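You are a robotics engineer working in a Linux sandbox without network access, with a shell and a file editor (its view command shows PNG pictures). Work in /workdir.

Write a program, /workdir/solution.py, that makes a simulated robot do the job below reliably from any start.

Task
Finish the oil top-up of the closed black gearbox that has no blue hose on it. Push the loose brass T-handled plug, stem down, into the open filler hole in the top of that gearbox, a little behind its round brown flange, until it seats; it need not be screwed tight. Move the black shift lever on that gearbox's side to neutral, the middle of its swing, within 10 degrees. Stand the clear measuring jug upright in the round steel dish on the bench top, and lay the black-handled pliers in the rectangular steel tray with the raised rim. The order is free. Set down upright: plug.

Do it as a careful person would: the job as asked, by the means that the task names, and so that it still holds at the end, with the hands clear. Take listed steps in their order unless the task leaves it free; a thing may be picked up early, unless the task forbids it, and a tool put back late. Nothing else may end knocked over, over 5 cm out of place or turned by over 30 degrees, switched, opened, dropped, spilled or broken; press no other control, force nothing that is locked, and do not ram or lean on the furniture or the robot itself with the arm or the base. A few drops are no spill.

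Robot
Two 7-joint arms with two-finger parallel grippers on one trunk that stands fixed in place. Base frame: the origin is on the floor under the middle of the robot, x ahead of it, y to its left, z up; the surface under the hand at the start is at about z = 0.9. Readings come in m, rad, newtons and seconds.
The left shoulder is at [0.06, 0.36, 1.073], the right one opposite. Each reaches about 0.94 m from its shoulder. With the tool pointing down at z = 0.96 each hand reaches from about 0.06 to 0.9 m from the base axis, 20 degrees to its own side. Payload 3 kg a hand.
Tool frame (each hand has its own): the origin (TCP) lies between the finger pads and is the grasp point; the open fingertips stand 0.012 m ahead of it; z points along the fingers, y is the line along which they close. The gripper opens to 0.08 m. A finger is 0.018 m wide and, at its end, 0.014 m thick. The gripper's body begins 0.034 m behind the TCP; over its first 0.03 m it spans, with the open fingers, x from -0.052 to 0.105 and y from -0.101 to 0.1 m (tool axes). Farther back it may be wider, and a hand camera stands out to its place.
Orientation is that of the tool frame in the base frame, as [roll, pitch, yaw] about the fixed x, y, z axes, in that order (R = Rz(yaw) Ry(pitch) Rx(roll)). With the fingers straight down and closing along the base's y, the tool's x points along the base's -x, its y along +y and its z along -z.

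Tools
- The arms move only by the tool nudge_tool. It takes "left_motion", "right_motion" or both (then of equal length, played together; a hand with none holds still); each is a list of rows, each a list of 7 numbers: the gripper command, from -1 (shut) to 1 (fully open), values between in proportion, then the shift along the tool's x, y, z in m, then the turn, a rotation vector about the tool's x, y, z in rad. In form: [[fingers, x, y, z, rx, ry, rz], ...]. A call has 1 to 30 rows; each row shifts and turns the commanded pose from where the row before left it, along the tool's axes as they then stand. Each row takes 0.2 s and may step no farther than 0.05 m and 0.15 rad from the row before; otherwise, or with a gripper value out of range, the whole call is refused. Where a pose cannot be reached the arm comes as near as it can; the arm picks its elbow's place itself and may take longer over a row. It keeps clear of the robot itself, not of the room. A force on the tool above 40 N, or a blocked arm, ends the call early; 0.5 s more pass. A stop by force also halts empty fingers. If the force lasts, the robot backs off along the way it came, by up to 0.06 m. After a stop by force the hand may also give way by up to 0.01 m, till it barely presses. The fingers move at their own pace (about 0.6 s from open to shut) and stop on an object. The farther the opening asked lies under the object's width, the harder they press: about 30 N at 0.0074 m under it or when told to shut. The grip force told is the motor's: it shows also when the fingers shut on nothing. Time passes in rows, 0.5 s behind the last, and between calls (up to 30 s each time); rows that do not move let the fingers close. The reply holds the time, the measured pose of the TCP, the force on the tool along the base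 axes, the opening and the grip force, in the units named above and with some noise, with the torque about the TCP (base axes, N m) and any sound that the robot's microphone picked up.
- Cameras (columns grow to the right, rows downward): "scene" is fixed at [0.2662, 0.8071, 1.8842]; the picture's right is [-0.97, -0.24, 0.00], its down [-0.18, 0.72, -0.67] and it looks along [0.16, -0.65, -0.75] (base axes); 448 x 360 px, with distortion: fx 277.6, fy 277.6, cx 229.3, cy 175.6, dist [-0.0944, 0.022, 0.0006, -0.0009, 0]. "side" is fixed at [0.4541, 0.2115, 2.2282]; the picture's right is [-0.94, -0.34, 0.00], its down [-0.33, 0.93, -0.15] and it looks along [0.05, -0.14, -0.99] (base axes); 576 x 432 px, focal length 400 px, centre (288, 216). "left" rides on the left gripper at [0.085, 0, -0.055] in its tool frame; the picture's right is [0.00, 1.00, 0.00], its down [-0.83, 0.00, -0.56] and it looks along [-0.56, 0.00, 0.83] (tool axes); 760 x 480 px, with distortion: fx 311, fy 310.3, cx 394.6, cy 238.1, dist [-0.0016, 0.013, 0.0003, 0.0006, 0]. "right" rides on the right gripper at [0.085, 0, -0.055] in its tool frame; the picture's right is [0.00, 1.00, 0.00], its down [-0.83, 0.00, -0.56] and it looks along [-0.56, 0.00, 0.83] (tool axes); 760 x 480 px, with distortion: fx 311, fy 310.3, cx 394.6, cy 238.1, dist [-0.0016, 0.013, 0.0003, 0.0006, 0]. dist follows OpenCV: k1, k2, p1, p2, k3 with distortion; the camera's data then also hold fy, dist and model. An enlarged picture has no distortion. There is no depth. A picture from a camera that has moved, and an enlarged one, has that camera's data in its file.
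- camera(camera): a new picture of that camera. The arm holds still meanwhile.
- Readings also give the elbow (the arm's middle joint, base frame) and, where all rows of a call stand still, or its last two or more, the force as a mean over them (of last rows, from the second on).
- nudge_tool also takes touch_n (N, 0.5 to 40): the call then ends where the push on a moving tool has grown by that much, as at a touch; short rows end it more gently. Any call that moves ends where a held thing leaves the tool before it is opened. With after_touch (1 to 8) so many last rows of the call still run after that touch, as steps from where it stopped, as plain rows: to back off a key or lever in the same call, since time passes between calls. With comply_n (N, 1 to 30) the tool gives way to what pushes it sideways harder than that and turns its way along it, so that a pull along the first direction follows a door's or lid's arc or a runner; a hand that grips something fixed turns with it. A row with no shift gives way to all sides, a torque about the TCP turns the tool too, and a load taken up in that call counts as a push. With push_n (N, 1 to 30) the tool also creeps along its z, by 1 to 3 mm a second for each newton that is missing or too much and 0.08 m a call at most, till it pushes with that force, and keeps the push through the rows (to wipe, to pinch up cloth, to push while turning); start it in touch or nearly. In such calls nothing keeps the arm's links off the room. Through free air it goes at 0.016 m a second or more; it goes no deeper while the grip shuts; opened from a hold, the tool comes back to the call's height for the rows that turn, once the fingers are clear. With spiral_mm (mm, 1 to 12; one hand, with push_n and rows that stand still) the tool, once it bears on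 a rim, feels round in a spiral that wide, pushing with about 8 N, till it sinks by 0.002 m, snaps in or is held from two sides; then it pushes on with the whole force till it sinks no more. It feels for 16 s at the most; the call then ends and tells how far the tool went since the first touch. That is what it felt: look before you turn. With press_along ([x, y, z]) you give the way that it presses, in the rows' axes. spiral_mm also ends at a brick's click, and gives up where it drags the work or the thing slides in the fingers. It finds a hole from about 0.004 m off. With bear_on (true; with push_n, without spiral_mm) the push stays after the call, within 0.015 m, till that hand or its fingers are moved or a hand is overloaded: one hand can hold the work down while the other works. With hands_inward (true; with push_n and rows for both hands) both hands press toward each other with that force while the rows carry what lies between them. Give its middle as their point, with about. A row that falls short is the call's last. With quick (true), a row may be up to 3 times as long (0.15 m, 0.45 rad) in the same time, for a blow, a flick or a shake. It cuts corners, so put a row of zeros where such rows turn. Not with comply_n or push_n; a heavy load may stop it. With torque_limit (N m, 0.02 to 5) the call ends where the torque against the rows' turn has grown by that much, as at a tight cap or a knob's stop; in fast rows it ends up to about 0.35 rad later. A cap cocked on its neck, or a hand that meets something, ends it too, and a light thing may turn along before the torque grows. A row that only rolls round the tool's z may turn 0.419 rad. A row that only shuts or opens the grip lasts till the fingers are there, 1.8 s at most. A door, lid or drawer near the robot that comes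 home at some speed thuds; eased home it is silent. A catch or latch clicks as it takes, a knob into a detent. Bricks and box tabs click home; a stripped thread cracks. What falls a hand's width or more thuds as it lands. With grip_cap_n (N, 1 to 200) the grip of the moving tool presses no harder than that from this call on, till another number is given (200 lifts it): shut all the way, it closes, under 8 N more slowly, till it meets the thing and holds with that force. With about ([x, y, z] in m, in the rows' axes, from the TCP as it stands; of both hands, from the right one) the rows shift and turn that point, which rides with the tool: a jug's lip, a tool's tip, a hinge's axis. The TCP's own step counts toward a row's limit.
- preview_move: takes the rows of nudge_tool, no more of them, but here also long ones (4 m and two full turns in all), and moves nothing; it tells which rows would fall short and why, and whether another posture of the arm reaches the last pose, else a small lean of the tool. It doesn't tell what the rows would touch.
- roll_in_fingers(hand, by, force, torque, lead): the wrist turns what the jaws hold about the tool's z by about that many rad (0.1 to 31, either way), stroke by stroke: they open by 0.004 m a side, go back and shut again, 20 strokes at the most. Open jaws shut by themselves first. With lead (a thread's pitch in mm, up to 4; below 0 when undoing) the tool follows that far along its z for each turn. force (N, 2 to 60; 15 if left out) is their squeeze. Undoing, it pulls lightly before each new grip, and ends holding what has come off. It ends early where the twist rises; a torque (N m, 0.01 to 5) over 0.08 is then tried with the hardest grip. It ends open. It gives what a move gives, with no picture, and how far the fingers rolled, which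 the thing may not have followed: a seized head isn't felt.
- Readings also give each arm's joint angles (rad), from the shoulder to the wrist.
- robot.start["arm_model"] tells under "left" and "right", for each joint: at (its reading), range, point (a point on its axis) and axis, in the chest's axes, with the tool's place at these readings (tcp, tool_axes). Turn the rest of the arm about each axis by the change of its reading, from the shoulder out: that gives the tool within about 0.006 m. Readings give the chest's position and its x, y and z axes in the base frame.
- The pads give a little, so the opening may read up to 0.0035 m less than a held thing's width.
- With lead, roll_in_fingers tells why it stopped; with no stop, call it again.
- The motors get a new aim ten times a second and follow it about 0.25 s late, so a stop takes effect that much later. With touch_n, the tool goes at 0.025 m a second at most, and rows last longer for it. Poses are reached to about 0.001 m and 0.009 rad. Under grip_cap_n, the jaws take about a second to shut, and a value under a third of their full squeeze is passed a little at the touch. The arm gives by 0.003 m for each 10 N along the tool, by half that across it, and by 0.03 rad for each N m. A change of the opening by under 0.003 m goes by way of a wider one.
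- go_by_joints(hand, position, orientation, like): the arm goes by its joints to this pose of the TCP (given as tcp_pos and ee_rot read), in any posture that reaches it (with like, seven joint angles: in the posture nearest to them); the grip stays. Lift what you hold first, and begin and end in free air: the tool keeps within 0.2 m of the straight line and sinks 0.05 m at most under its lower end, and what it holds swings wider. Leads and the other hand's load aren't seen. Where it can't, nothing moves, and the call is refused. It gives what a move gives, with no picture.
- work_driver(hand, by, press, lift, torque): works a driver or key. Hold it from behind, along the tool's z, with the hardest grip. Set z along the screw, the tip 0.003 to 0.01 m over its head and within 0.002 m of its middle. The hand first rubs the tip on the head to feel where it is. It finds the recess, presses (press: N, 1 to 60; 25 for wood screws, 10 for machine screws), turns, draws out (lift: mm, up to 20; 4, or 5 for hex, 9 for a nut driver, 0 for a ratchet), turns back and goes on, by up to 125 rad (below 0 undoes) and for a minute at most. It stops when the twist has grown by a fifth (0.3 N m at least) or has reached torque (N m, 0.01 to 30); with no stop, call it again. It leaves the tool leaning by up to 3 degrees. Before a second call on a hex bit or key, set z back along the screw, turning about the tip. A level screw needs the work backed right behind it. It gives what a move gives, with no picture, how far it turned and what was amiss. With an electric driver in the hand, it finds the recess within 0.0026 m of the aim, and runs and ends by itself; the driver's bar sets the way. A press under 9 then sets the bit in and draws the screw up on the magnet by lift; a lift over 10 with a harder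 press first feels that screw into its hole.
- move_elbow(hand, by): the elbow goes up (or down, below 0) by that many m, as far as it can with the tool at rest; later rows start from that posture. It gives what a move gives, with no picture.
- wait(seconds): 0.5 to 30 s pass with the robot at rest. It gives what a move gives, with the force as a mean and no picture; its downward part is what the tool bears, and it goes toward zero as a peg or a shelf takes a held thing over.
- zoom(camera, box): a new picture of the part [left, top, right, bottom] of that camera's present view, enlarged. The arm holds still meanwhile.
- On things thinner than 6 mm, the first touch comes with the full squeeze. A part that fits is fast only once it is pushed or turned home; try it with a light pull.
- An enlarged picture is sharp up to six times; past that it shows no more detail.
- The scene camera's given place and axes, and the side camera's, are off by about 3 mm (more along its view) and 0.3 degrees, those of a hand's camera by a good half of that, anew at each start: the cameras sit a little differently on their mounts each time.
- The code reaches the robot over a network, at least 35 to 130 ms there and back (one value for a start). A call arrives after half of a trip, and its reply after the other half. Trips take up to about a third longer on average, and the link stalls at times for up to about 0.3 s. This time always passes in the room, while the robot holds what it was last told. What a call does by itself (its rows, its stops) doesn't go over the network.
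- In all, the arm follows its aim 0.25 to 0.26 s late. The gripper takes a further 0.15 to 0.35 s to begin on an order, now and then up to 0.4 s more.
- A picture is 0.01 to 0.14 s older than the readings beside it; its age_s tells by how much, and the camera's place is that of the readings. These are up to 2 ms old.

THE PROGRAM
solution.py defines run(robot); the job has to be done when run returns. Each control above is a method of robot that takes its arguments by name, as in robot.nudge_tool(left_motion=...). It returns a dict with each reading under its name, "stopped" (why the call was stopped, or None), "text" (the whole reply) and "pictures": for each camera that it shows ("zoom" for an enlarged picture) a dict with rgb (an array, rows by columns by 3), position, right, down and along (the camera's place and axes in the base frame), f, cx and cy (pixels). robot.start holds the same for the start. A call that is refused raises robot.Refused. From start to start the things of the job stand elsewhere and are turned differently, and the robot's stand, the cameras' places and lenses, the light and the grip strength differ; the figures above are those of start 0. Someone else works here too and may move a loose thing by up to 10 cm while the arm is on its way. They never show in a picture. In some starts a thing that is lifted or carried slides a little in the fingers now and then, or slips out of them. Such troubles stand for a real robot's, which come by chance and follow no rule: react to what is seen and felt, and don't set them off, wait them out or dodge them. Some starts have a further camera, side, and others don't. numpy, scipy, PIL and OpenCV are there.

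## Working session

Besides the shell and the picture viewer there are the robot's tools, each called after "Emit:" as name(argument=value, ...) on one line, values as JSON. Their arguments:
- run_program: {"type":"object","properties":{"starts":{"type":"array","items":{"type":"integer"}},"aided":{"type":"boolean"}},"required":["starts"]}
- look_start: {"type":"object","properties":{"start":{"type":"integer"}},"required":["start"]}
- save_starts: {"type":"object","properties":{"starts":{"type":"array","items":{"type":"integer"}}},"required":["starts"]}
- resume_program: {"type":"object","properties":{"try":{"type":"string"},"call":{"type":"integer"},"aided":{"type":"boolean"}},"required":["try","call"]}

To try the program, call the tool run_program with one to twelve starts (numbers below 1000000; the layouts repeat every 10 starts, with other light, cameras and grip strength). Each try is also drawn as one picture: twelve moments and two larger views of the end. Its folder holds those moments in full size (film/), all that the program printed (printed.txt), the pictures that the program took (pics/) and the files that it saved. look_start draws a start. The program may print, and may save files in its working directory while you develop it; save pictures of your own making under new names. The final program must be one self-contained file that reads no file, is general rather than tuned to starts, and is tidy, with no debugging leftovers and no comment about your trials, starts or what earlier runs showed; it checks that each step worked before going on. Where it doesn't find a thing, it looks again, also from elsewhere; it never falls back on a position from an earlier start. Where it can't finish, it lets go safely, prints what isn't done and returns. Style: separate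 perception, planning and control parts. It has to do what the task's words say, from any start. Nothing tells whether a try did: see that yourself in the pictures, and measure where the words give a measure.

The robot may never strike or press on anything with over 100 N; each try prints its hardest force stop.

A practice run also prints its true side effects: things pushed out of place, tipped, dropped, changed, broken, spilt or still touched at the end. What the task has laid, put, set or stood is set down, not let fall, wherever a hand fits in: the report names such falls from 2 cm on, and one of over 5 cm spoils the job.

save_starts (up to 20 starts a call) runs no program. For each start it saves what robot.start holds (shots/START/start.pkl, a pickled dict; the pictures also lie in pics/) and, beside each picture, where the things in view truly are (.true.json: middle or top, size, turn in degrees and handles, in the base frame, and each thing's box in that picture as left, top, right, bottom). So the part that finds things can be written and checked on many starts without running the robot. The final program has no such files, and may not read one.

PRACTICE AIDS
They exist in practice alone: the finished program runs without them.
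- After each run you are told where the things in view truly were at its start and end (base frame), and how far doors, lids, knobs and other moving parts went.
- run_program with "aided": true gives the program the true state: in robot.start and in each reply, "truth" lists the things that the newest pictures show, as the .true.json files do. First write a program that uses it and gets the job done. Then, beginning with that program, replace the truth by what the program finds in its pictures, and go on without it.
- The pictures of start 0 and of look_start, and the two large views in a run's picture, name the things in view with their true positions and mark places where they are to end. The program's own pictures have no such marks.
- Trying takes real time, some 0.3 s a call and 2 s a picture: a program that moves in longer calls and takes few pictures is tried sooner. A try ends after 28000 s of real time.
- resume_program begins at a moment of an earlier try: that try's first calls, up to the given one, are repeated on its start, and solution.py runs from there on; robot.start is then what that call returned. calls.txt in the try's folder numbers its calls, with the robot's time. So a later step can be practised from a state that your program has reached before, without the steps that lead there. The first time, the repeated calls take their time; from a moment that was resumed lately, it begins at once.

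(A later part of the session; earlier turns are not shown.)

```bash
cd /workdir; grep -h "DROP\|LIES" runs/021_*/log.txt | cut -c1-150; n=$(grep -n "plans_to_goal jug" runs/021_start55/log.txt | head -1 | cut -d: -f1); sed -n "$n,+75p" runs/021_start55/log.txt | cut -c1-170
```

```text
[ 49  57.4] DROP jug at [ 0.3797 -0.1529  1.0894]
[ 56  64.8] LIES [0.421, -0.185, 0.972] 0 -128.0 seen (array([ 0.429, -0.171,  1.   ]), 0)
[ 93 113.8] DROP pliers at [0.4475 0.4232 0.9678]
[105 126.1] LIES [0.443, 0.403, 0.909] 0 -81.0 seen (array([0.428, 0.399, 0.907]), 0)
[185 220.9] DROP plug at [0.4036 0.1851 1.1613]
[203 244.6] LIES [0.312, -0.061, 0.01] 113 38.0 seen None
[ 52  65.4] DROP jug at [ 0.3944 -0.1965  1.0911]
[ 75 100.1] LIES [0.476, -0.346, 0.948] 86 -166.0 seen (array([ 0.497, -0.563,  1.003]), 5)
[217 343.2] DROP pliers at [0.3742 0.2728 0.9642]
[242 383.3] LIES [0.355, 0.27, 0.909] 0 -150.0 seen (array([0.349, 0.282, 0.907]), 0)
[304 477.4] DROP plug at [0.3893 0.0977 1.1041]
[329 517.8] LIES [0.389, 0.1, 0.918] 0 -90.0 seen (array([0.391, 0.099, 0.917]), 0)
[346 544.5] DROP plug at [0.3873 0.0976 1.0783]
[370 582.8] LIES [0.388, 0.1, 0.918] 0 -91.0 seen (array([0.39 , 0.099, 0.917]), 0)
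[ 58  66.6] DROP jug at [ 0.3634 -0.291   1.0629]
[ 67  79.4] LIES [0.382, -0.235, 0.972] 0 -2.0 seen (array([ 0.37 , -0.234,  1.   ]), 0)
[106 138.2] DROP pliers at [0.3648 0.5045 0.9653]
[115 149.0] LIES [0.382, 0.491, 0.909] 0 0.0 seen (array([0.385, 0.478, 0.907]), 0)
[160 200.2] DROP plug at [0.4431 0.1992 1.2469]
[170 208.4] LIES [0.386, 0.201, 0.91] 113 -90.0 seen (array([0.389, 0.204, 0.91 ]), 113)
[245 300.1] DROP plug at [0.3695 0.2253 1.0825]
[252 306.9] LIES [0.37, 0.225, 0.918] 0 -156.0 seen (array([0.372, 0.227, 0.917]), 0)
[ 43  52.0] DROP jug at [ 0.4478 -0.3921  1.0917]
[ 59  68.6] LIES [0.575, -0.317, 0.948] 86 99.0 seen (array([ 0.566, -0.637,  1.   ]), 0)
[218 315.2] DROP pliers at [0.5413 0.2369 0.9672]
[258 365.9] LIES [0.541, 0.211, 0.914] 15 -94.0 seen None
[521 703.8] DROP plug at [0.4394 0.0007 1.006 ]
[551 748.8] LIES [0.44, 0.0, 0.918] 0 -90.0 seen (array([0.442, 0.002, 0.917]), 0)
[568 773.8] DROP plug at [0.4386 0.0003 1.0239]
[599 815.6] LIES [0.49, -0.021, 0.91] 113 -68.0 seen (array([ 0.49, -0.02,  0.91]), 113)
[ 51  63.5] DROP jug at [ 0.5943 -0.2211  1.0887]
[ 91 111.3] LIES [0.451, -0.132, 0.986] 0 101.0 seen (array([ 0.461, -0.145,  1.006]), 3)
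[159 205.7] DROP pliers at [0.4331 0.5221 0.9631]
[168 218.1] LIES [0.43, 0.503, 0.909] 0 -77.0 seen (array([0.416, 0.502, 0.907]), 0)
[212 265.6] DROP plug at [0.4397 0.2011 0.9546]
[222 276.6] LIES [0.439, 0.2, 0.918] 0 -90.0 seen (array([0.44 , 0.201, 0.917]), 0)
[238 297.0] DROP plug at [0.438  0.2016 0.9997]
[248 307.6] LIES [0.438, 0.2, 0.918] 0 -91.0 seen (array([0.438, 0.201, 0.917]), 0)
[ 35  43.4] plans_to_goal jug 21 [('r', 3.04, 92), ('r', 3.26, 78), ('r', 3.41, 106), ('r', 3.53, 63)] 0.3s
[ 37  46.6]    mv r 7  [ 0.3761 -0.139   1.1322] w 0.0496 j7 -1.063  
[ 38  46.6] sight 1 [0.81, 0.3, 0.28, 0.23, 0.2] jug (0.4399,-0.1361,0.9000) y96 t0 err[-2.2  0.2  0. ] -2 0.6s
[ 38  46.6]   fit [38] 0.81 jug (0.4398,-0.1361,0.9000) y96 t0 err[-2.2  0.2  0. ] -2
[ 38  46.6]   fit [38] 0.81 jug (0.4398,-0.1361,0.9000) y96 t0 err[-2.2  0.2  0. ] -2
[ 38  46.6]   fit [38] 0.85 jug (0.4404,-0.1356,0.8989) y96 t0 err[-1.6  0.8 -1.1] -2
[ 39  49.5]    mv r 4  [ 0.3786 -0.1389  1.0686] w 0.0496 j7 -1.049  
[ 40  50.2]    mv r 1  [ 0.3783 -0.1381  1.0663] w 0.0496 j7 -1.044  
[ 41  50.2]   fit [41] 0.74 jug (0.4399,-0.1356,0.9000) y97 t0 err[-2.1  0.7  0. ] -1
[ 41  50.2]   fit [38, 41] 0.78 jug (0.4400,-0.1357,0.9000) y97 t0 err[-2.   0.7  0. ] -1
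[ 42  52.9]    mv r 10 {'touch_n': 3} [ 0.3816 -0.1378  1.0211] w 0.0496 j7 -1.044  
[ 43  52.9]   fit [43] 0.64 jug (0.4411,-0.1353,0.9000) y100 t0 err[-0.9  1.1 -0. ] 2
[ 44  54.8]    mv r 1 {'grip_cap_n': 200} [ 0.3817 -0.1379  1.0211] w 0.0033 j7 -1.045  
[ 45  56.4]    mv r 5  [ 0.3773 -0.1388  1.0761] w 0.0033 j7 -1.052  
[ 47  57.2]    mv r 1  [ 0.3773 -0.139   1.0894] w 0.0033 j7 -1.054  
[ 48  60.0]    mv r 11  [ 0.5943 -0.2211  1.0889] w 0.0033 j7 -1.979  
[ 49  61.2]    mv r 1 {'grip_cap_n': 200} [ 0.5944 -0.2211  1.0891] w 0.0075 j7 -1.991  
[ 50  62.4]    mv r 3  [ 0.5944 -0.2211  1.0891] w 0.0075 j7 -1.991  
[ 51  63.5]    mv r 1 {'grip_cap_n': 200} [ 0.5943 -0.2211  1.0887] w 0.0026 j7 -1.99  
[ 51  63.5] DROP jug at [ 0.5943 -0.2211  1.0887]
[ 52  64.5]    mv r 2  [ 0.6186 -0.2305  1.0895] w 0.0026 j7 -2.094  
[ 53  64.5] sight 1 [0.99, 0.29, 0.29, 0.24, 0.23] dish (0.6644,-0.1950,0.9000) y0 t0 err[-0.6 -1.   0. ] 0 0.1s
[ 53  64.5]   fit [53] 0.99 dish (0.6644,-0.1950,0.9000) y0 t0 err[-0.6 -1.   0. ] 0
[ 53  64.5]   fit [53] 0.99 dish (0.6644,-0.1950,0.9000) y0 t0 err[-0.6 -1.   0. ] 0
[ 55  66.8]    mv r 13 {'touch_n': 3} [ 0.6201 -0.2304  1.0632] w 0.0026 j7 -2.101 STOP touch 
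[ 55  66.8] PRINT jug: the jug did not come to rest in the dish
[ 56  67.9]    mv r 3  [ 0.5689 -0.2307  1.0769] w 0.0026 j7 -2.058  
[ 57  70.5]    mv r 10  [ 0.3817 -0.1372  1.0769] w 0.0027 j7 -1.056  
[ 58  72.1]    mv r 14 {'touch_n': 3} [ 0.3807 -0.1366  1.0599] w 0.0028 j7 -1.049 STOP touch 
[ 59  73.7]    mv r 1 {'grip_cap_n': 200} [ 0.3803 -0.1366  1.0594] w 0.0497 j7 -1.052  
[ 60  75.0]    mv r 4  [ 0.3774 -0.1371  1.1045] w 0.0497 j7 -1.056  
[ 61  76.0]    mv r 2  [ 0.3721 -0.1374  1.169 ] w 0.0497 j7 -1.056  
[ 62  76.0] sight 1 [0.38, 0.31, 0.22, 0.2, 0.2] jug (0.4593,-0.1448,0.9000) y99 t0 err[  5.5   1.4 -14. ] -2 0.3s
[ 62  76.0]   fit [62] 0.21 jug (0.4350,-0.1516,0.9395) y94 t1 err[-18.8  -5.4  25.5] -7
[ 62  76.0]   fit [62] 0.38 jug (0.4593,-0.1448,0.9000) y100 t0 err[  5.5   1.4 -14. ] -1
[ 62  76.0]   fit [62] 0.85 jug (0.4508,-0.1455,0.9131) y99 t0 err[-3.   0.8 -0.9] -2
[ 63  77.4]    mv r 1 {'grip_cap_n': 200} [ 0.3716 -0.1377  1.1686] w 0.0648 j7 -1.056  
[ 64  79.7]    mv r 9 {'touch_n': 8} [ 0.3689 -0.1375  1.2143] w 0.0648 j7 -1.054  
[ 65  83.1]    mv r 14  [ 0.3129 -0.2704  1.3701] w 0.0648 j7 0.152  
[ 66  84.0]    mv r 1 {'grip_cap_n': 200} [ 0.3124 -0.2706  1.3703] w 0.0797 j7 0.152  
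[ 68  84.0] sight 2 [0.46, 0.35, 0.31, 0.28, 0.25] jug (0.5374,-0.4762,0.9000) y143 t0 err[  83.7 -330.   -14. ] 42 3.3s
[ 69  84.0] sight 1 [0.46, 0.08, 0.08, 0.08, 0.08] jug (0.5371,-0.4752,0.9000) y129 t0 err[  83.4 -329.   -14. ] 28 0.2s
[ 69  84.0]   fit [69] 0.46 jug (0.5371,-0.4752,0.9000) y129 t0 err[  83.4 -329.   -14. ] 28
[ 69  84.0]   fit [69] 0.46 jug (0.5371,-0.4752,0.9000) y129 t0 err[  83.3 -329.   -14. ] 28
[ 69  84.0]   fit [69] 0.60 jug (0.5429,-0.4844,0.9062) y130 t5 err[  89.2 -338.1   -7.8] 29
[ 70  84.0] sight 1 [0.47, 0.06, 0.06, 0.06, 0.06] jug (0.4635,-0.1426,0.9000) y99 t0 err[  9.8   3.7 -14. ] -2 0.2s
[ 70  84.0]   fit [70] 0.47 jug (0.4635,-0.1426,0.9000) y99 t0 err[  9.8   3.7 -14. ] -2
[ 70  84.0]   fit [70] 0.47 jug (0.4636,-0.1426,0.9000) y99 t0 err[  9.8   3.7 -14. ] -2
[ 70  84.0]   fit [70] 0.63 jug (0.4629,-0.1429,0.9091) y99 t3 err[ 9.2  3.3 -4.9] -2
[ 71  89.8]    mv r 5  [ 0.4727 -0.1998  1.3676] w 0.0797 j7 0.291  
[ 72  91.4]    mv l 5  [0.4698 0.2013 1.3704] w 0.0797 j7 0.318  
[ 74  91.4] sight 4 [0.3, 0.3, 0.25, 0.23, 0.19] jug (0.5380,-0.4764,0.9000) y150 t0 err[  84.2 -330.2  -14. ] 49 4.4s
[ 75  91.4] sight 1 [0.26, 0.22, 0.2, 0.05, 0.05] jug (0.5522,-0.4668,0.9000) y129 t0 err[  98.5 -320.6  -14. ] 28 0.3s
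[ 75  91.4]   fit [75] 0.21 jug (0.5482,-0.4745,0.9000) y154 t0 err[  94.5 -328.3  -14. ] 53
[ 75  91.4]   fit [75] 0.27 jug (0.5515,-0.4667,0.9000) y129 t0 err[  97.8 -320.5  -14. ] 28
[ 75  91.4]   fit [75] 0.44 jug (0.5589,-0.4692,0.9010) y136 t3 err[ 105.1 -322.9  -13. ] 35
[ 76  91.4] sight 1 [0.6, 0.07, 0.07, 0.07, 0.07] jug (0.4585,-0.1410,0.9000) y101 t0 err[  4.7   5.3 -14. ] 0 0.2s
[ 76  91.4]   fit [76] 0.60 jug (0.4585,-0.1410,0.9000) y101 t0 err[  4.8   5.2 -14. ] 0
[ 76  91.4]   fit [76] 0.60 jug (0.4585,-0.1410,0.9000) y101 t0 err[  4.7   5.2 -14. ] 0
[ 76  91.4]   fit [76] 0.73 jug (0.4560,-0.1427,0.9040) y102 t1 err[  2.2   3.5 -10. ] 1
[ 77  98.6]    mv r 6  [ 0.2523 -0.1386  1.3003] w 0.0797 j7 0.438  
[ 78 100.4]    mv l 6  [0.2482 0.1422 1.3002] w 0.0797 j7 0.515  
[ 80 100.4] sight 4 [0.3, 0.29, 0.29, 0.21, 0.15] jug (0.6760,0.4111,0.9000) y-119 t0 err[222.3 557.3 -14. ] 140 4.3s
[ 81 100.4] sight 1 [0.32, 0.3, 0.1, 0.1, 0.1] jug (0.6772,0.4210,0.9000) y-85 t0 err[223.4 567.3 -14. ] 174 0.2s
[ 81 100.4]   fit [81] 0.08 jug (0.6738,0.4109,0.9000) y-120 t0 err[220.  557.1 -14. ] 139
[ 81 100.4]   fit [81] 0.32 jug (0.6772,0.4210,0.9000) y-85 t0 err[223.4 567.3 -14. ] 174
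[ 81 100.4]   fit [81] 0.35 jug (0.6752,0.4200,0.8998) y-90 t3 err[221.4 566.2 -14.2] 169
[ 82 100.4] sight 1 [0.5, 0.23, 0.16, 0.1, 0.1] jug (0.4683,-0.1429,0.9000) y103 t0 err[ 14.5   3.3 -14. ] 2 0.2s
[ 82 100.4]   fit [82] 0.35 jug (0.4659,-0.1493,0.9000) y-116 t0 err[ 12.1  -3.1 -14. ] 143
[ 82 100.4]   fit [82] 0.50 jug (0.4682,-0.1429,0.9000) y103 t0 err[ 14.5   3.3 -14. ] 2
[ 82 100.4]   fit [82] 0.63 jug (0.4653,-0.1404,0.9065) y101 t3 err[11.6  5.8 -7.5] 0
[ 83 100.4] sight 1 [0.47, 0.18, 0.16, 0.14, 0.14] jug (0.7988,0.3655,0.9000) y67 t0 err[345.  511.8 -14. ] -34 0.2s
[ 83 100.4]   fit [83] 0.22 jug (0.7821,0.3614,0.9000) y57 t0 err[328.3 507.6 -14. ] -44
[ 83 100.4]   fit [83] 0.47 jug (0.7988,0.3655,0.9000) y67 t0 err[345.  511.8 -14. ] -34
[ 83 100.4]   fit [83] 0.44 jug (0.8041,0.3655,0.9060) y70 t4 err[350.3 511.7  -8. ] -31
[ 84 108.6]    mv r 10  [ 0.4223 -0.462   1.3271] w 0.0797 j7 -0.211  
```

View /workdir/runs/021_start55/film.png

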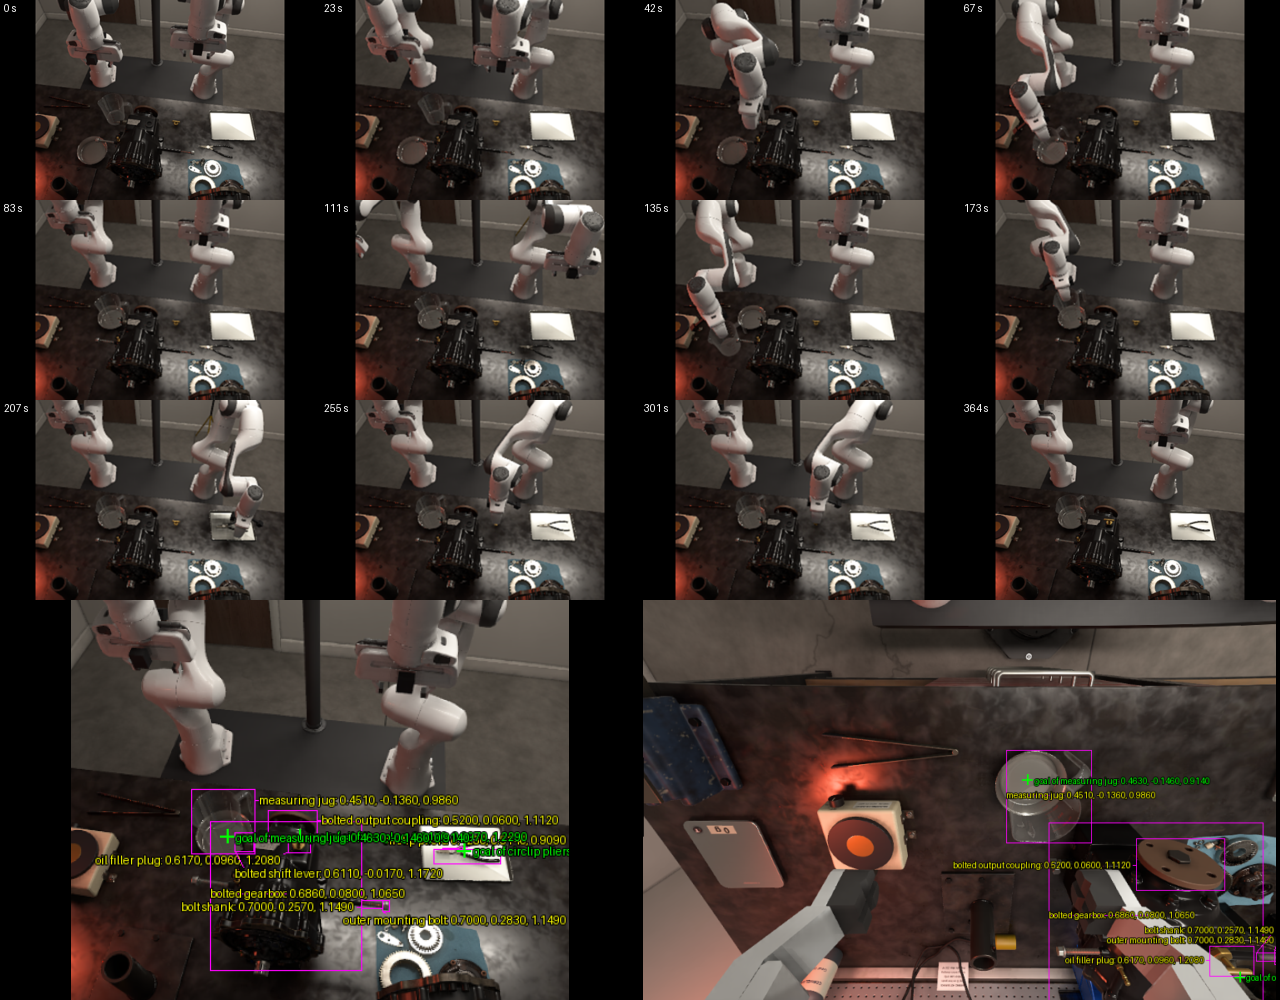

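```bash
cd /workdir; for d in runs/01[4578]_* runs/020_*; do echo -n "$d: "; grep "touch_n': 3}.*STOP touch" $d/log.txt | sed 's/.*mv \(.\) .*} \[\(.*\)\] w \([0-9.]*\).*/\1 \2 \3/' | awk '{printf "%s z%s w%s | ", $1,$4,$5}'; echo; done; grep -h "held " runs/020*/log.txt | cut -c1-170
```

```text
runs/014_start14: r z1.0441 w0.0035 | l z0.9168 w0.0097 | l z1.2198 w0.0076 | l z1.2198 w0.0076 | 
runs/014_start15: r z1.04 w0.0043 | l z0.9301 w0.0262 | l z0.9302 w0.0254 | l z0.9302 w0.026 | l z0.9298 w0.0267 | l z0.9134 w0.009 | l z1.223 w0.0074 | l z1.2224 w0.0074 | 
runs/014_start23: r z1.0419 w0.0048 | l z0.9187 w0.0092 | r z1.2189 w0.0071 | r z1.2189 w0.0071 | 
runs/015_start20: r z1.0411 w0.0032 | l z0.9179 w0.0098 | 
runs/015_start21: r z1.0412 w0.0044 | l z0.9148 w0.0095 | l z0.9134 w0.0097 | l z0.9144 w0.0097 | l z0.913 w0.0097 | l z0.9168 w0.0099 | 
runs/015_start22: r z1.0416 w0.0045 | l z0.9179 w0.0095 | 
runs/015_start25: r z1.0431 w0.0045 | l z0.9178 w0.0093 | 
runs/015_start26: r z1.0423 w0.0032 | l z0.9173 w0.0094 | 
runs/015_start27: r z1.0431 w0.0042 | l z0.9187 w0.0091 | 
runs/015_start28: r z1.0686 w0.0033 | r z1.0685 w0.0033 | r z1.0683 w0.0033 | r z1.0682 w0.0033 | r z1.0682 w0.0033 | r z0.9131 w0.0001 | l z0.9182 w0.009 | 
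runs/015_start29: r z1.0412 w0.003 | l z0.9176 w0.0095 | 
runs/017_start30: l z0.9143 w0.0598 | 
runs/017_start32: 
runs/017_start34: 
runs/017_start38: 
runs/018_start20: r z1.0362 w0.004 | l z0.9182 w0.0098 | 
runs/018_start21: r z1.0371 w0.0039 | l z0.919 w0.0095 | 
runs/018_start28: r z1.0389 w0.0031 | l z0.9188 w0.0091 | 
runs/018_start30: r z1.0345 w0.0029 | l z0.9191 w0.0096 | 
runs/018_start34: r z1.0373 w0.0038 | l z0.9187 w0.0095 | 
runs/018_start37: r z1.0364 w0.0039 | l z0.9191 w0.009 | 
runs/020_start28: r z1.0361 w0.0042 | l z0.9181 w0.009 | 
runs/020_start34: r z1.0359 w0.0044 | l z0.9176 w0.0096 | 
runs/020_start41: r z1.0365 w0.0032 | l z0.9187 w0.0097 | 
runs/020_start42: r z1.039 w0.0032 | l z0.9177 w0.0097 | l z0.9123 w0.0602 | 
runs/020_start43: r z1.037 w0.0039 | l z0.9184 w0.0092 | 
runs/020_start46: r z1.0355 w0.0033 | l z0.9189 w0.0092 | 
[ 97 128.7] held same plug (0.5679,0.0974,1.2192) y-88 t0 err[-1.1  0.4  0.2] 1 [ 1.2 -0.6 29.6] -> [ 1.2 -1.  28.7] true tilt 0
[ 74  90.6]    mv l 14  [0.4655 0.3339 0.9643] w 0.0 j7 0.621 STOP stopped in row 8 (left hand): the held thing left the tool; the commanded pose is now the measured one 
[ 74  90.6] PRINT pliers: stopped in row 8 (left hand): the held thing left the tool; the commanded pose is now the measured one
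[126 148.3] held same plug (0.5640,0.0437,1.2218) y92 t0 err[-1.  -1.3  0.8] 1 [ 0.4  0.1 28.8] -> [ 0.4 -0.7 28.3] true tilt 1
[ 98 112.3] held same plug (0.5709,-0.0055,1.2202) y90 t0 err[-0.1 -1.5 -0.8] -0 [ 0.  -0.9 30.6] -> [ 0.   0.2 31. ] true tilt 0
[ 67  88.2]    mv l 5  [0.5792 0.4386 0.9639] w 0.0 j7 -2.244 STOP stopped in row 5 (left hand): the held thing left the tool; the commanded pose is now the measured one 
[ 67  88.2] PRINT pliers: stopped in row 5 (left hand): the held thing left the tool; the commanded pose is now the measured one
[115 151.6]    mv l 14  [0.4392 0.2022 1.1861] w 0.0 j7 -1.07 STOP stopped in row 11 (left hand): the held thing left the tool; the commanded pose is now the measured one
[115 151.6] PRINT plug: stopped in row 11 (left hand): the held thing left the tool; the commanded pose is now the measured one
[160 206.2] held same plug (0.6106,0.0902,1.2184) y-179 t0 err[-3.4 -0.8 -0.6] 0 [-1.3  0.8 31. ] -> [-1.3 -1.1 31.7] true tilt 1
[170 223.2]    mv l 5 {'push_n': 12, 'spiral_mm': 4} [0.6109 0.0958 1.2197] w 0.0074 j7 0.456 STOP stopped in row 5 (left hand): it sank and bears again, or is held from 
[ 90 117.2] held same plug (0.6140,-0.1046,1.2202) y-89 t0 err[-1.   0.4  1.2] 1 [-0.1 -0.5 29.3] -> [-0.1  0.7 28. ] true tilt 0
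[130 159.2] held same plug (0.5683,0.0438,1.2185) y91 t0 err[ 2.3 -2.2 -0.5] 0 [-0.1  1.5 30.3] -> [-0.1  2.1 29.7] true tilt 0
[142 179.2]    mv l 5 {'push_n': 12, 'spiral_mm': 4} [0.5667 0.0438 1.2188] w 0.0074 j7 -0.988 STOP stopped in row 5 (left hand): it sank and bears again, or is held from
```

```bash
cd /workdir; n=$(grep -n "DROP pliers" runs/021_start53/log.txt | head -1 | cut -d: -f1); sed -n "$n,\$p" runs/021_start53/log.txt | grep -v " jug \|   fit\|mv . . .*grip_cap" | cut -c1-150 | head -120 | grep -v "mv . [0-9]*  \[" | head -60
```

```text
[218 315.2] DROP pliers at [0.5413 0.2369 0.9672]
[218 315.2] PRINT pliers: the pliers slipped out of the fingers
[220 318.9]    mv l 9 {'touch_n': 8} [0.54   0.2373 1.0106] w 0.0246 j7 -1.545  
[229 326.9] sight 2 [0.46, 0.45, 0.43, 0.4, 0.4] pliers (0.3947,-0.6285,0.9000) y-90 t0 err[-133.5 -849.4    1. ] -170 1.8s
[230 326.9] sight 1 [0.46, 0.1, 0.1, 0.1, 0.1] pliers (0.3982,-0.6438,0.9000) y-94 t0 err[-130.  -864.7    1. ] -174 0.2s
[231 326.9] sight 1 [0.46, 0.44, 0.0, 0.0, 0.0] pliers (0.3958,-0.6272,0.9000) y-92 t0 err[-132.4 -848.1    1. ] -171 0.2s
[232 326.9] sight 1 [0.41, 0.08, 0.08, 0.08, 0.08] pliers (0.3936,-0.6826,0.9000) y-83 t0 err[-134.5 -903.5    1. ] -163 0.2s
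[233 326.9] sight 1 [0.34, 0.06, 0.06, 0.06, 0.06] pliers (0.2865,0.6194,0.9000) y81 t0 err[-241.7  398.4    1. ] 1 0.2s
[238 339.7] sight 4 [0.43, 0.3, 0.3, 0.24, 0.24] pliers (0.3971,-0.6353,0.9000) y-93 t0 err[-131.  -856.2    1. ] -173 2.3s
[239 339.7] sight 1 [0.46, 0.0, 0.0, 0.0, 0.0] pliers (0.3975,-0.6402,0.9000) y-93 t0 err[-130.7 -861.2    1. ] -173 0.3s
[245 351.7] sight 4 [0.44, 0.33, 0.32, 0.32, 0.28] pliers (0.3979,-0.6351,0.9000) y-96 t0 err[-130.3 -856.     1. ] -176 2.1s
[246 351.7] sight 1 [0.52, 0.01, 0.01, 0.01, 0.01] pliers (0.3966,-0.6258,0.9000) y-93 t0 err[-131.6 -846.7    1. ] -173 0.2s
[247 351.7] sight 1 [0.34, 0.33, 0.09, 0.09, 0.09] pliers (0.2485,0.3794,0.9000) y86 t0 err[-279.7  158.5    1. ] 6 0.2s
[248 351.7] sight 1 [0.44, 0.36, 0.09, 0.09, 0.09] pliers (0.2531,-0.4670,0.9000) y-105 t0 err[-275.1 -687.9    1. ] 176 0.2s
[249 351.7] sight 1 [0.44, 0.38, 0.08, 0.08, 0.08] pliers (0.2364,0.5856,0.9000) y86 t0 err[-291.8  364.6    1. ] 7 0.2s
[254 365.9] sight 4 [0.43, 0.42, 0.42, 0.33, 0.3] pliers (0.3954,-0.6115,0.9000) y-99 t0 err[-132.8 -832.4    1. ] -179 2.1s
[255 365.9] sight 1 [0.42, 0.01, 0.01, 0.01, 0.01] pliers (0.3956,-0.6149,0.9000) y-99 t0 err[-132.6 -835.8    1. ] -179 0.2s
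[256 365.9] sight 1 [0.39, 0.29, 0.01, 0.01, 0.01] pliers (0.4022,-0.6883,0.9000) y-94 t0 err[-125.9 -909.3    1. ] -173 0.2s
[257 365.9] sight 1 [0.4, 0.36, 0.08, 0.08, 0.08] pliers (0.3960,-0.6327,0.9000) y-95 t0 err[-132.2 -853.6    1. ] -175 0.2s
[258 365.9] sight 1 [0.29, 0.28, 0.11, 0.0, 0.0] pliers (0.2514,0.5277,0.9000) y-105 t0 err[-276.8  306.7    1. ] 175 0.3s
[258 365.9] LIES [0.541, 0.211, 0.914] 15 -94.0 seen None
[258 365.9] PRINT pliers: no pliers found
[266 378.1] sight 2 [0.47, 0.44, 0.43, 0.41, 0.4] pliers (0.3948,-0.6276,0.9000) y-91 t0 err[-133.4 -848.6    1. ] -170 1.7s
[267 378.1] sight 1 [0.46, 0.13, 0.13, 0.13, 0.13] pliers (0.3978,-0.6411,0.9000) y-95 t0 err[-130.4 -862.     1. ] -175 0.2s
[268 378.1] sight 1 [0.44, 0.01, 0.01, 0.01, 0.01] pliers (0.3948,-0.5971,0.9000) y-100 t0 err[-133.3 -818.1    1. ] -180 0.2s
[269 378.1] sight 1 [0.45, 0.35, 0.07, 0.07, 0.07] pliers (0.4018,-0.6780,0.9000) y-94 t0 err[-126.4 -898.9    1. ] -173 0.2s
[270 378.1] sight 1 [0.36, 0.06, 0.06, 0.06, 0.06] pliers (0.2875,0.6194,0.9000) y80 t0 err[-240.6  398.5    1. ] 0 0.2s
[275 390.3] sight 4 [0.44, 0.37, 0.3, 0.3, 0.23] pliers (0.3968,-0.6402,0.9000) y-93 t0 err[-131.3 -861.2    1. ] -172 2.0s
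[276 390.3] sight 1 [0.47, 0.0, 0.0, 0.0, 0.0] pliers (0.3966,-0.6301,0.9000) y-94 t0 err[-131.5 -851.     1. ] -173 0.3s
[277 390.3] sight 1 [0.44, 0.09, 0.09, 0.09, 0.09] pliers (0.5274,0.2073,0.9000) y82 t0 err[ -0.8 -13.6   1. ] 2 0.2s
[283 401.8] sight 4 [0.45, 0.39, 0.31, 0.3, 0.28] pliers (0.3982,-0.6375,0.9000) y-96 t0 err[-130.  -858.4    1. ] -175 2.0s
[284 401.8] sight 1 [0.51, 0.41, 0.0, 0.0, 0.0] pliers (0.3967,-0.6253,0.9000) y-94 t0 err[-131.4 -846.2    1. ] -173 0.2s
[285 401.8] sight 1 [0.51, -0.01, -0.01, -0.01, -0.01] pliers (0.5284,0.2139,0.9000) y82 t0 err[ 0.2 -7.   1. ] 2 0.2s
[286 401.8] sight 1 [0.37, 0.31, 0.3, 0.05, 0.05] pliers (0.2388,0.5520,0.9000) y82 t0 err[-289.3  331.     1. ] 2 0.2s
[291 415.7] plans_to_goal pliers 4 [('r', 1.96, 62), ('r', 2.34, 93), ('r', 3.22, -86), ('r', 3.42, -117)] 0.0s
[297 429.2] sight 1 [0.46, 0.46, 0.45, 0.39, 0.35] pliers (0.3938,-0.6627,0.9000) y-95 t0 err[-134.4 -883.6    1. ] -174 0.3s
[297 429.2] PRINT pliers: no pliers where expected
[299 433.2]    mv r 9 {'touch_n': 8} [ 0.3509 -0.5807  1.0715] w 0.0391 j7 -1.005  
[309 440.6] sight 2 [0.47, 0.46, 0.43, 0.39, 0.36] pliers (0.3946,-0.6284,0.9000) y-90 t0 err[-133.6 -849.4    1. ] -170 1.8s
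[310 440.6] sight 1 [0.46, 0.12, 0.12, 0.12, 0.12] pliers (0.3957,-0.6272,0.9000) y-92 t0 err[-132.4 -848.1    1. ] -171 0.2s
[311 440.6] sight 1 [0.47, 0.28, 0.01, 0.01, 0.01] pliers (0.3955,-0.6052,0.9000) y-100 t0 err[-132.6 -826.1    1. ] -179 0.2s
[312 440.6] sight 1 [0.44, 0.36, 0.0, 0.0, 0.0] pliers (0.4015,-0.6772,0.9000) y-94 t0 err[-126.7 -898.1    1. ] -173 0.2s
[313 440.6] sight 1 [0.32, 0.06, 0.06, 0.06, 0.06] pliers (0.2866,0.6198,0.9000) y81 t0 err[-241.5  398.9    1. ] 1 0.2s
[319 453.2] sight 4 [0.42, 0.39, 0.39, 0.29, 0.24] pliers (0.3962,-0.6476,0.9000) y-93 t0 err[-132.  -868.6    1. ] -173 2.4s
[320 453.2] sight 1 [0.47, 0.34, 0.0, 0.0, 0.0] pliers (0.3976,-0.6400,0.9000) y-93 t0 err[-130.6 -861.     1. ] -173 0.3s
[321 453.2] sight 1 [0.48, 0.47, 0.28, 0.0, 0.0] pliers (0.4056,-0.6973,0.9000) y-98 t0 err[-122.5 -918.3    1. ] -177 0.3s
[322 453.2] sight 1 [0.54, 0.26, 0.1, 0.1, 0.1] pliers (0.5267,0.2179,0.9000) y81 t0 err[-1.5 -3.   1. ] 1 0.2s
[328 466.8] sight 4 [0.4, 0.31, 0.29, 0.27, 0.24] pliers (0.5275,0.2098,0.9000) y82 t0 err[ -0.7 -11.1   1. ] 3 2.3s
[329 466.8] sight 1 [0.57, 0.37, 0.3, 0.3, 0.3] pliers (0.5341,0.2252,0.9000) y86 t0 err[6.  4.3 1. ] 6 0.2s
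[330 466.8] sight 1 [0.38, 0.04, 0.04, 0.04, 0.04] pliers (0.2392,0.5553,0.9000) y82 t0 err[-288.9  334.4    1. ] 2 0.2s
[331 466.8] sight 1 [0.44, 0.38, 0.13, 0.13, 0.13] pliers (0.2368,0.5865,0.9000) y86 t0 err[-291.4  365.5    1. ] 7 0.2s
[336 481.9] sight 4 [0.43, 0.42, 0.32, 0.28, 0.26] pliers (0.3939,-0.6906,0.9000) y-83 t0 err[-134.2 -911.5    1. ] -162 2.2s
[337 481.9] sight 1 [0.42, 0.23, 0.09, 0.09, 0.09] pliers (0.4034,-0.6828,0.9000) y-93 t0 err[-124.7 -903.7    1. ] -173 0.2s
[338 481.9] sight 1 [0.42, 0.01, 0.01, 0.01, 0.01] pliers (0.3955,-0.6146,0.9000) y-99 t0 err[-132.6 -835.5    1. ] -179 0.2s
[339 481.9] sight 1 [0.29, 0.28, 0.13, 0.0, 0.0] pliers (0.2514,0.5700,0.9000) y-104 t0 err[-276.7  349.1    1. ] 176 0.3s
[339 481.9] plans_to_goal pliers 3 [('l', 2.8, -112), ('l', 4.0, 67), ('r', 5.23, 67)] 0.0s
[344 498.8] sight 1 [0.55, 0.41, 0.36, 0.29, 0.21] pliers (0.5213,0.2064,0.9000) y79 t0 err[ -6.8 -14.5   1. ] -1 0.4s
[344 498.8] plans_to_goal pliers 5 [('l', 3.83, -118), ('l', 4.17, -86), ('l', 4.92, 61), ('r', 5.94, 61)] 0.0s
[347 500.2] sight 1 [0.55, 0.42, 0.29, 0.28, 0.28] pliers (0.5217,0.2082,0.9000) y79 t0 err[ -6.4 -12.7   1. ] -1 0.4s
[351 505.4]    mv l 8 {'touch_n': 3} [0.5445 0.2142 0.9133] w 0.0239 j7 -1.307  
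```

```bash
cd /workdir; for s in 51 53; do echo == $s; grep -n -B12 -A1 "PRINT plug: the fingers\|PRINT plug: stopped" runs/021_start$s/log.txt | grep -v " jug " | cut -c1-180; done; echo; grep -B3 "PRINT plug: stopped" runs/021_start52/log.txt | cut -c1-150;  sed -n '/^\[351/,/^\[39/p' runs/021_start53/log.txt | grep -v " jug " | cut -c1-150 | head -20
```

```text
== 51
586-[374 595.6]    mv l 8  [0.3884 0.0996 1.0381] w 0.0362 j7 -0.579  
587-[375 595.6] sight 1 [0.92, 0.66, 0.66, 0.61] plug (0.3864,0.0976,0.8996) y91 t0 err[-1.6 -2.4 -0.4] 2 0.3s
588-[375 595.6]   fit [375] 0.91 plug (0.3862,0.0976,0.8996) y90 t0 err[-1.8 -2.4 -0.4] 1
589-[375 595.6]   fit [375] 0.92 plug (0.3864,0.0976,0.8996) y91 t0 err[-1.6 -2.4 -0.4] 2
590-[375 595.6]   fit [375] 0.92 plug (0.3866,0.0994,0.9042) y89 t2 err[-1.4 -0.6  4.2] 0
591-[376 597.6]    mv l 4  [0.3865 0.0977 0.9638] w 0.0362 j7 -0.604  
592-[377 597.6]   fit [377] 0.87 plug (0.3869,0.0968,0.8996) y89 t0 err[-1.1 -3.2 -0.4] 0
593-[377 597.6]   fit [375, 377] 0.89 plug (0.3869,0.0971,0.8996) y89 t0 err[-1.1 -2.9 -0.4] -0
594-[378 600.2]    mv l 8 {'touch_n': 3} [0.3874 0.0966 0.9278] w 0.0362 j7 -0.691  
595-[379 600.2]   fit [379] 0.81 plug (0.3870,0.0969,0.8996) y90 t0 err[-1.  -3.1 -0.4] 1
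596-[380 601.6]    mv l 1 {'grip_cap_n': 200} [0.3873 0.0965 0.9278] w 0.0223 j7 -0.689  
597-[381 603.2]    mv l 5  [0.3873 0.0965 0.9278] w 0.0223 j7 -0.689  
598:[381 603.2] PRINT plug: the fingers did not close on the plug
599-[382 604.5]    mv l 1 {'grip_cap_n': 200} [0.3873 0.0965 0.9279] w 0.0373 j7 -0.689  
--
651-[413 657.2] sight 1 [0.9, 0.66, 0.66, 0.6] plug (0.3879,0.0994,0.8996) y89 t0 err[-0.1 -0.6 -0.4] 0 0.2s
652-[413 657.2]   fit [413] 0.91 plug (0.3879,0.0993,0.8996) y89 t0 err[-0.1 -0.7 -0.4] -0
653-[413 657.2]   fit [413] 0.90 plug (0.3879,0.0995,0.8996) y89 t0 err[-0.1 -0.5 -0.4] 0
654-[413 657.2]   fit [413] 0.92 plug (0.3880,0.1023,0.8951) y90 t2 err[-0.   2.3 -4.9] 1
655-[414 659.2]    mv r 4  [0.3943 0.1017 0.9637] w 0.0358 j7 -0.656  
656-[415 660.1]    mv r 1  [0.388  0.0995 0.9648] w 0.0358 j7 -0.656  
657-[416 660.1]   fit [416] 0.88 plug (0.3877,0.0999,0.8996) y89 t0 err[-0.3 -0.1 -0.4] -0
658-[416 660.1]   fit [413, 416] 0.89 plug (0.3879,0.0998,0.8996) y89 t0 err[-0.1 -0.2 -0.4] 0
659-[417 662.6]    mv r 8 {'touch_n': 3} [0.3886 0.0996 0.9303] w 0.0358 j7 -0.665  
660-[418 662.6]   fit [418] 0.80 plug (0.3876,0.1002,0.8996) y88 t0 err[-0.4  0.2 -0.4] -1
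661-[419 664.5]    mv r 1 {'grip_cap_n': 200} [0.3886 0.0996 0.9302] w 0.0072 j7 -0.665  
662-[420 666.4]    mv r 5  [0.3887 0.0984 0.9914] w 0.0002 j7 -0.635 STOP stopped in row 5 (right hand): the held thing left the tool; the commanded pose is now the measured one 
663:[420 666.4] PRINT plug: stopped in row 5 (right hand): the held thing left the tool; the commanded pose is now the measured one
664-[421 667.8]    mv r 1 {'grip_cap_n': 200} [0.3887 0.0984 0.9912] w 0.0251 j7 -0.635  
== 53
1206-[644 887.3] sight 1 [0.92, 0.61, 0.61, 0.59] plug (0.4350,0.0018,0.8996) y114 t0 err[-1.   0.8 -0.4] 1 0.3s
1207-[644 887.3]   fit [644] 0.92 plug (0.4350,0.0017,0.9000) y114 t0 err[-1.   0.7  0. ] 1
1208-[644 887.3]   fit [644] 0.92 plug (0.4351,0.0018,0.8996) y114 t0 err[-0.9  0.8 -0.4] 1
1209-[644 887.3]   fit [644] 0.93 plug (0.4358,0.0020,0.8999) y114 t2 err[-0.2  1.  -0.1] 1
1210-[645 889.2]    mv r 4  [0.4315 0.0069 0.9657] w 0.0365 j7 -1.002  
1211-[646 890.0]    mv r 1  [0.4332 0.0082 0.9634] w 0.0365 j7 -0.997  
1212-[647 890.0]   fit [647] 0.92 plug (0.4341,0.0016,0.8996) y113 t0 err[-1.9  0.6 -0.4] 0
1213-[647 890.0]   fit [644, 647] 0.90 plug (0.4344,0.0015,0.8996) y114 t0 err[-1.6  0.5 -0.4] 1
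1214-[648 892.4]    mv r 8 {'touch_n': 3} [0.4344 0.0014 0.9282] w 0.0365 j7 -0.974  
1215-[649 892.4]   fit [649] 0.89 plug (0.4342,0.0022,0.8996) y113 t0 err[-1.8  1.2 -0.4] 0
1216-[650 893.7]    mv r 1 {'grip_cap_n': 200} [0.4346 0.0013 0.9285] w 0.0224 j7 -0.976  
1217-[651 895.2]    mv r 5  [0.4347 0.0014 0.9285] w 0.0224 j7 -0.976  
1218:[651 895.2] PRINT plug: the fingers did not close on the plug
1219-[652 896.2]    mv r 1 {'grip_cap_n': 200} [0.4346 0.0014 0.9285] w 0.0373 j7 -0.976  

[199 245.5]    mv l 1 {'grip_cap_n': 200} [0.3959 0.2017 0.9317] w 0.0072 j7 -1.049  
[200 247.1]    mv l 5  [0.396  0.1999 0.9916] w 0.0072 j7 -1.044  
[202 249.1]    mv l 12  [0.3934 0.2005 1.1064] w 0.0 j7 -1.045 STOP stopped in row 7 (left hand): the held thing left the tool; the commanded pose is 
[202 249.1] PRINT plug: stopped in row 7 (left hand): the held thing left the tool; the commanded pose is now the measured one
--
[261 317.5]   fit [261] 0.85 plug (0.3696,0.2268,0.8996) y23 t0 err[-0.4  1.8 -0.4] -1
[262 319.0]    mv l 1 {'grip_cap_n': 200} [0.3707 0.2284 0.9294] w 0.0071 j7 0.632  
[263 321.0]    mv l 5  [0.3703 0.2279 0.9889] w 0.0 j7 0.628 STOP stopped in row 5 (left hand): the held thing left the tool; the commanded pose is no
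[263 321.0] PRINT plug: stopped in row 5 (left hand): the held thing left the tool; the commanded pose is now the measured one
[351 505.4]    mv l 8 {'touch_n': 3} [0.5445 0.2142 0.9133] w 0.0239 j7 -1.307  
[352 505.4]   fit [352] 0.39 pliers (0.5221,0.2151,0.9000) y79 t0 err[-4.1 -5.8  2. ] -0
[353 507.1]    mv l 5  [0.5434 0.2138 0.9638] w 0.024 j7 -1.363  
[353 507.1] plans_to_goal pliers 5 [('l', 3.77, -119), ('l', 4.3, -87), ('l', 4.85, 60), ('r', 5.9, 60)] 0.0s
[355 508.2]    mv l 2  [0.5437 0.2153 1.023 ] w 0.024 j7 -1.393  
[356 508.2] sight 1 [0.54, 0.43, 0.42, 0.3, 0.26] pliers (0.5192,0.2071,0.9000) y78 t0 err[ -7.  -13.8   2. ] -1 0.4s
[356 508.2]   fit [356] 0.55 pliers (0.5192,0.2071,0.9000) y78 t0 err[ -7.  -13.8   2. ] -1
[356 508.2]   fit [356] 0.55 pliers (0.5191,0.2071,0.9000) y78 t0 err[ -7.  -13.8   2. ] -1
[356 508.2]   fit [356] 0.52 pliers (0.5151,0.2044,0.8922) y80 t7 err[-11.  -16.6  -5.8] 1
[357 510.1]    mv l 4  [0.541  0.2126 0.9469] w 0.024 j7 -1.363  
[358 510.8]    mv l 1  [0.5403 0.2135 0.9492] w 0.024 j7 -1.365  
[359 510.8]   fit [359] 0.35 pliers (0.5187,0.2091,0.9000) y76 t0 err[ -7.5 -11.8   2. ] -4
[360 511.8]    mv l 1  [0.5403 0.214  0.9641] w 0.024 j7 -1.379  
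[360 511.8] plans_to_goal pliers 5 [('l', 4.05, -119), ('l', 4.34, -87), ('l', 5.12, 60), ('r', 6.14, 60)] 0.0s
[362 512.8]    mv l 2  [0.5424 0.2126 1.0259] w 0.024 j7 -1.407  
[363 512.8] sight 1 [0.53, 0.45, 0.44, 0.29, 0.28] pliers (0.5193,0.2086,0.9000) y78 t0 err[ -6.9 -12.3   2. ] -1 0.4s
[363 512.8]   fit [363] 0.53 pliers (0.5193,0.2086,0.9000) y78 t0 err[ -6.8 -12.3   2. ] -1
[363 512.8]   fit [363] 0.53 pliers (0.5193,0.2086,0.9000) y78 t0 err[ -6.8 -12.3   2. ] -1
[363 512.8]   fit [363] 0.49 pliers (0.5160,0.2065,0.8933) y81 t7 err[-10.1 -14.4  -4.7] 1
[364 514.7]    mv l 4  [0.54   0.2129 0.9507] w 0.024 j7 -1.389  
```

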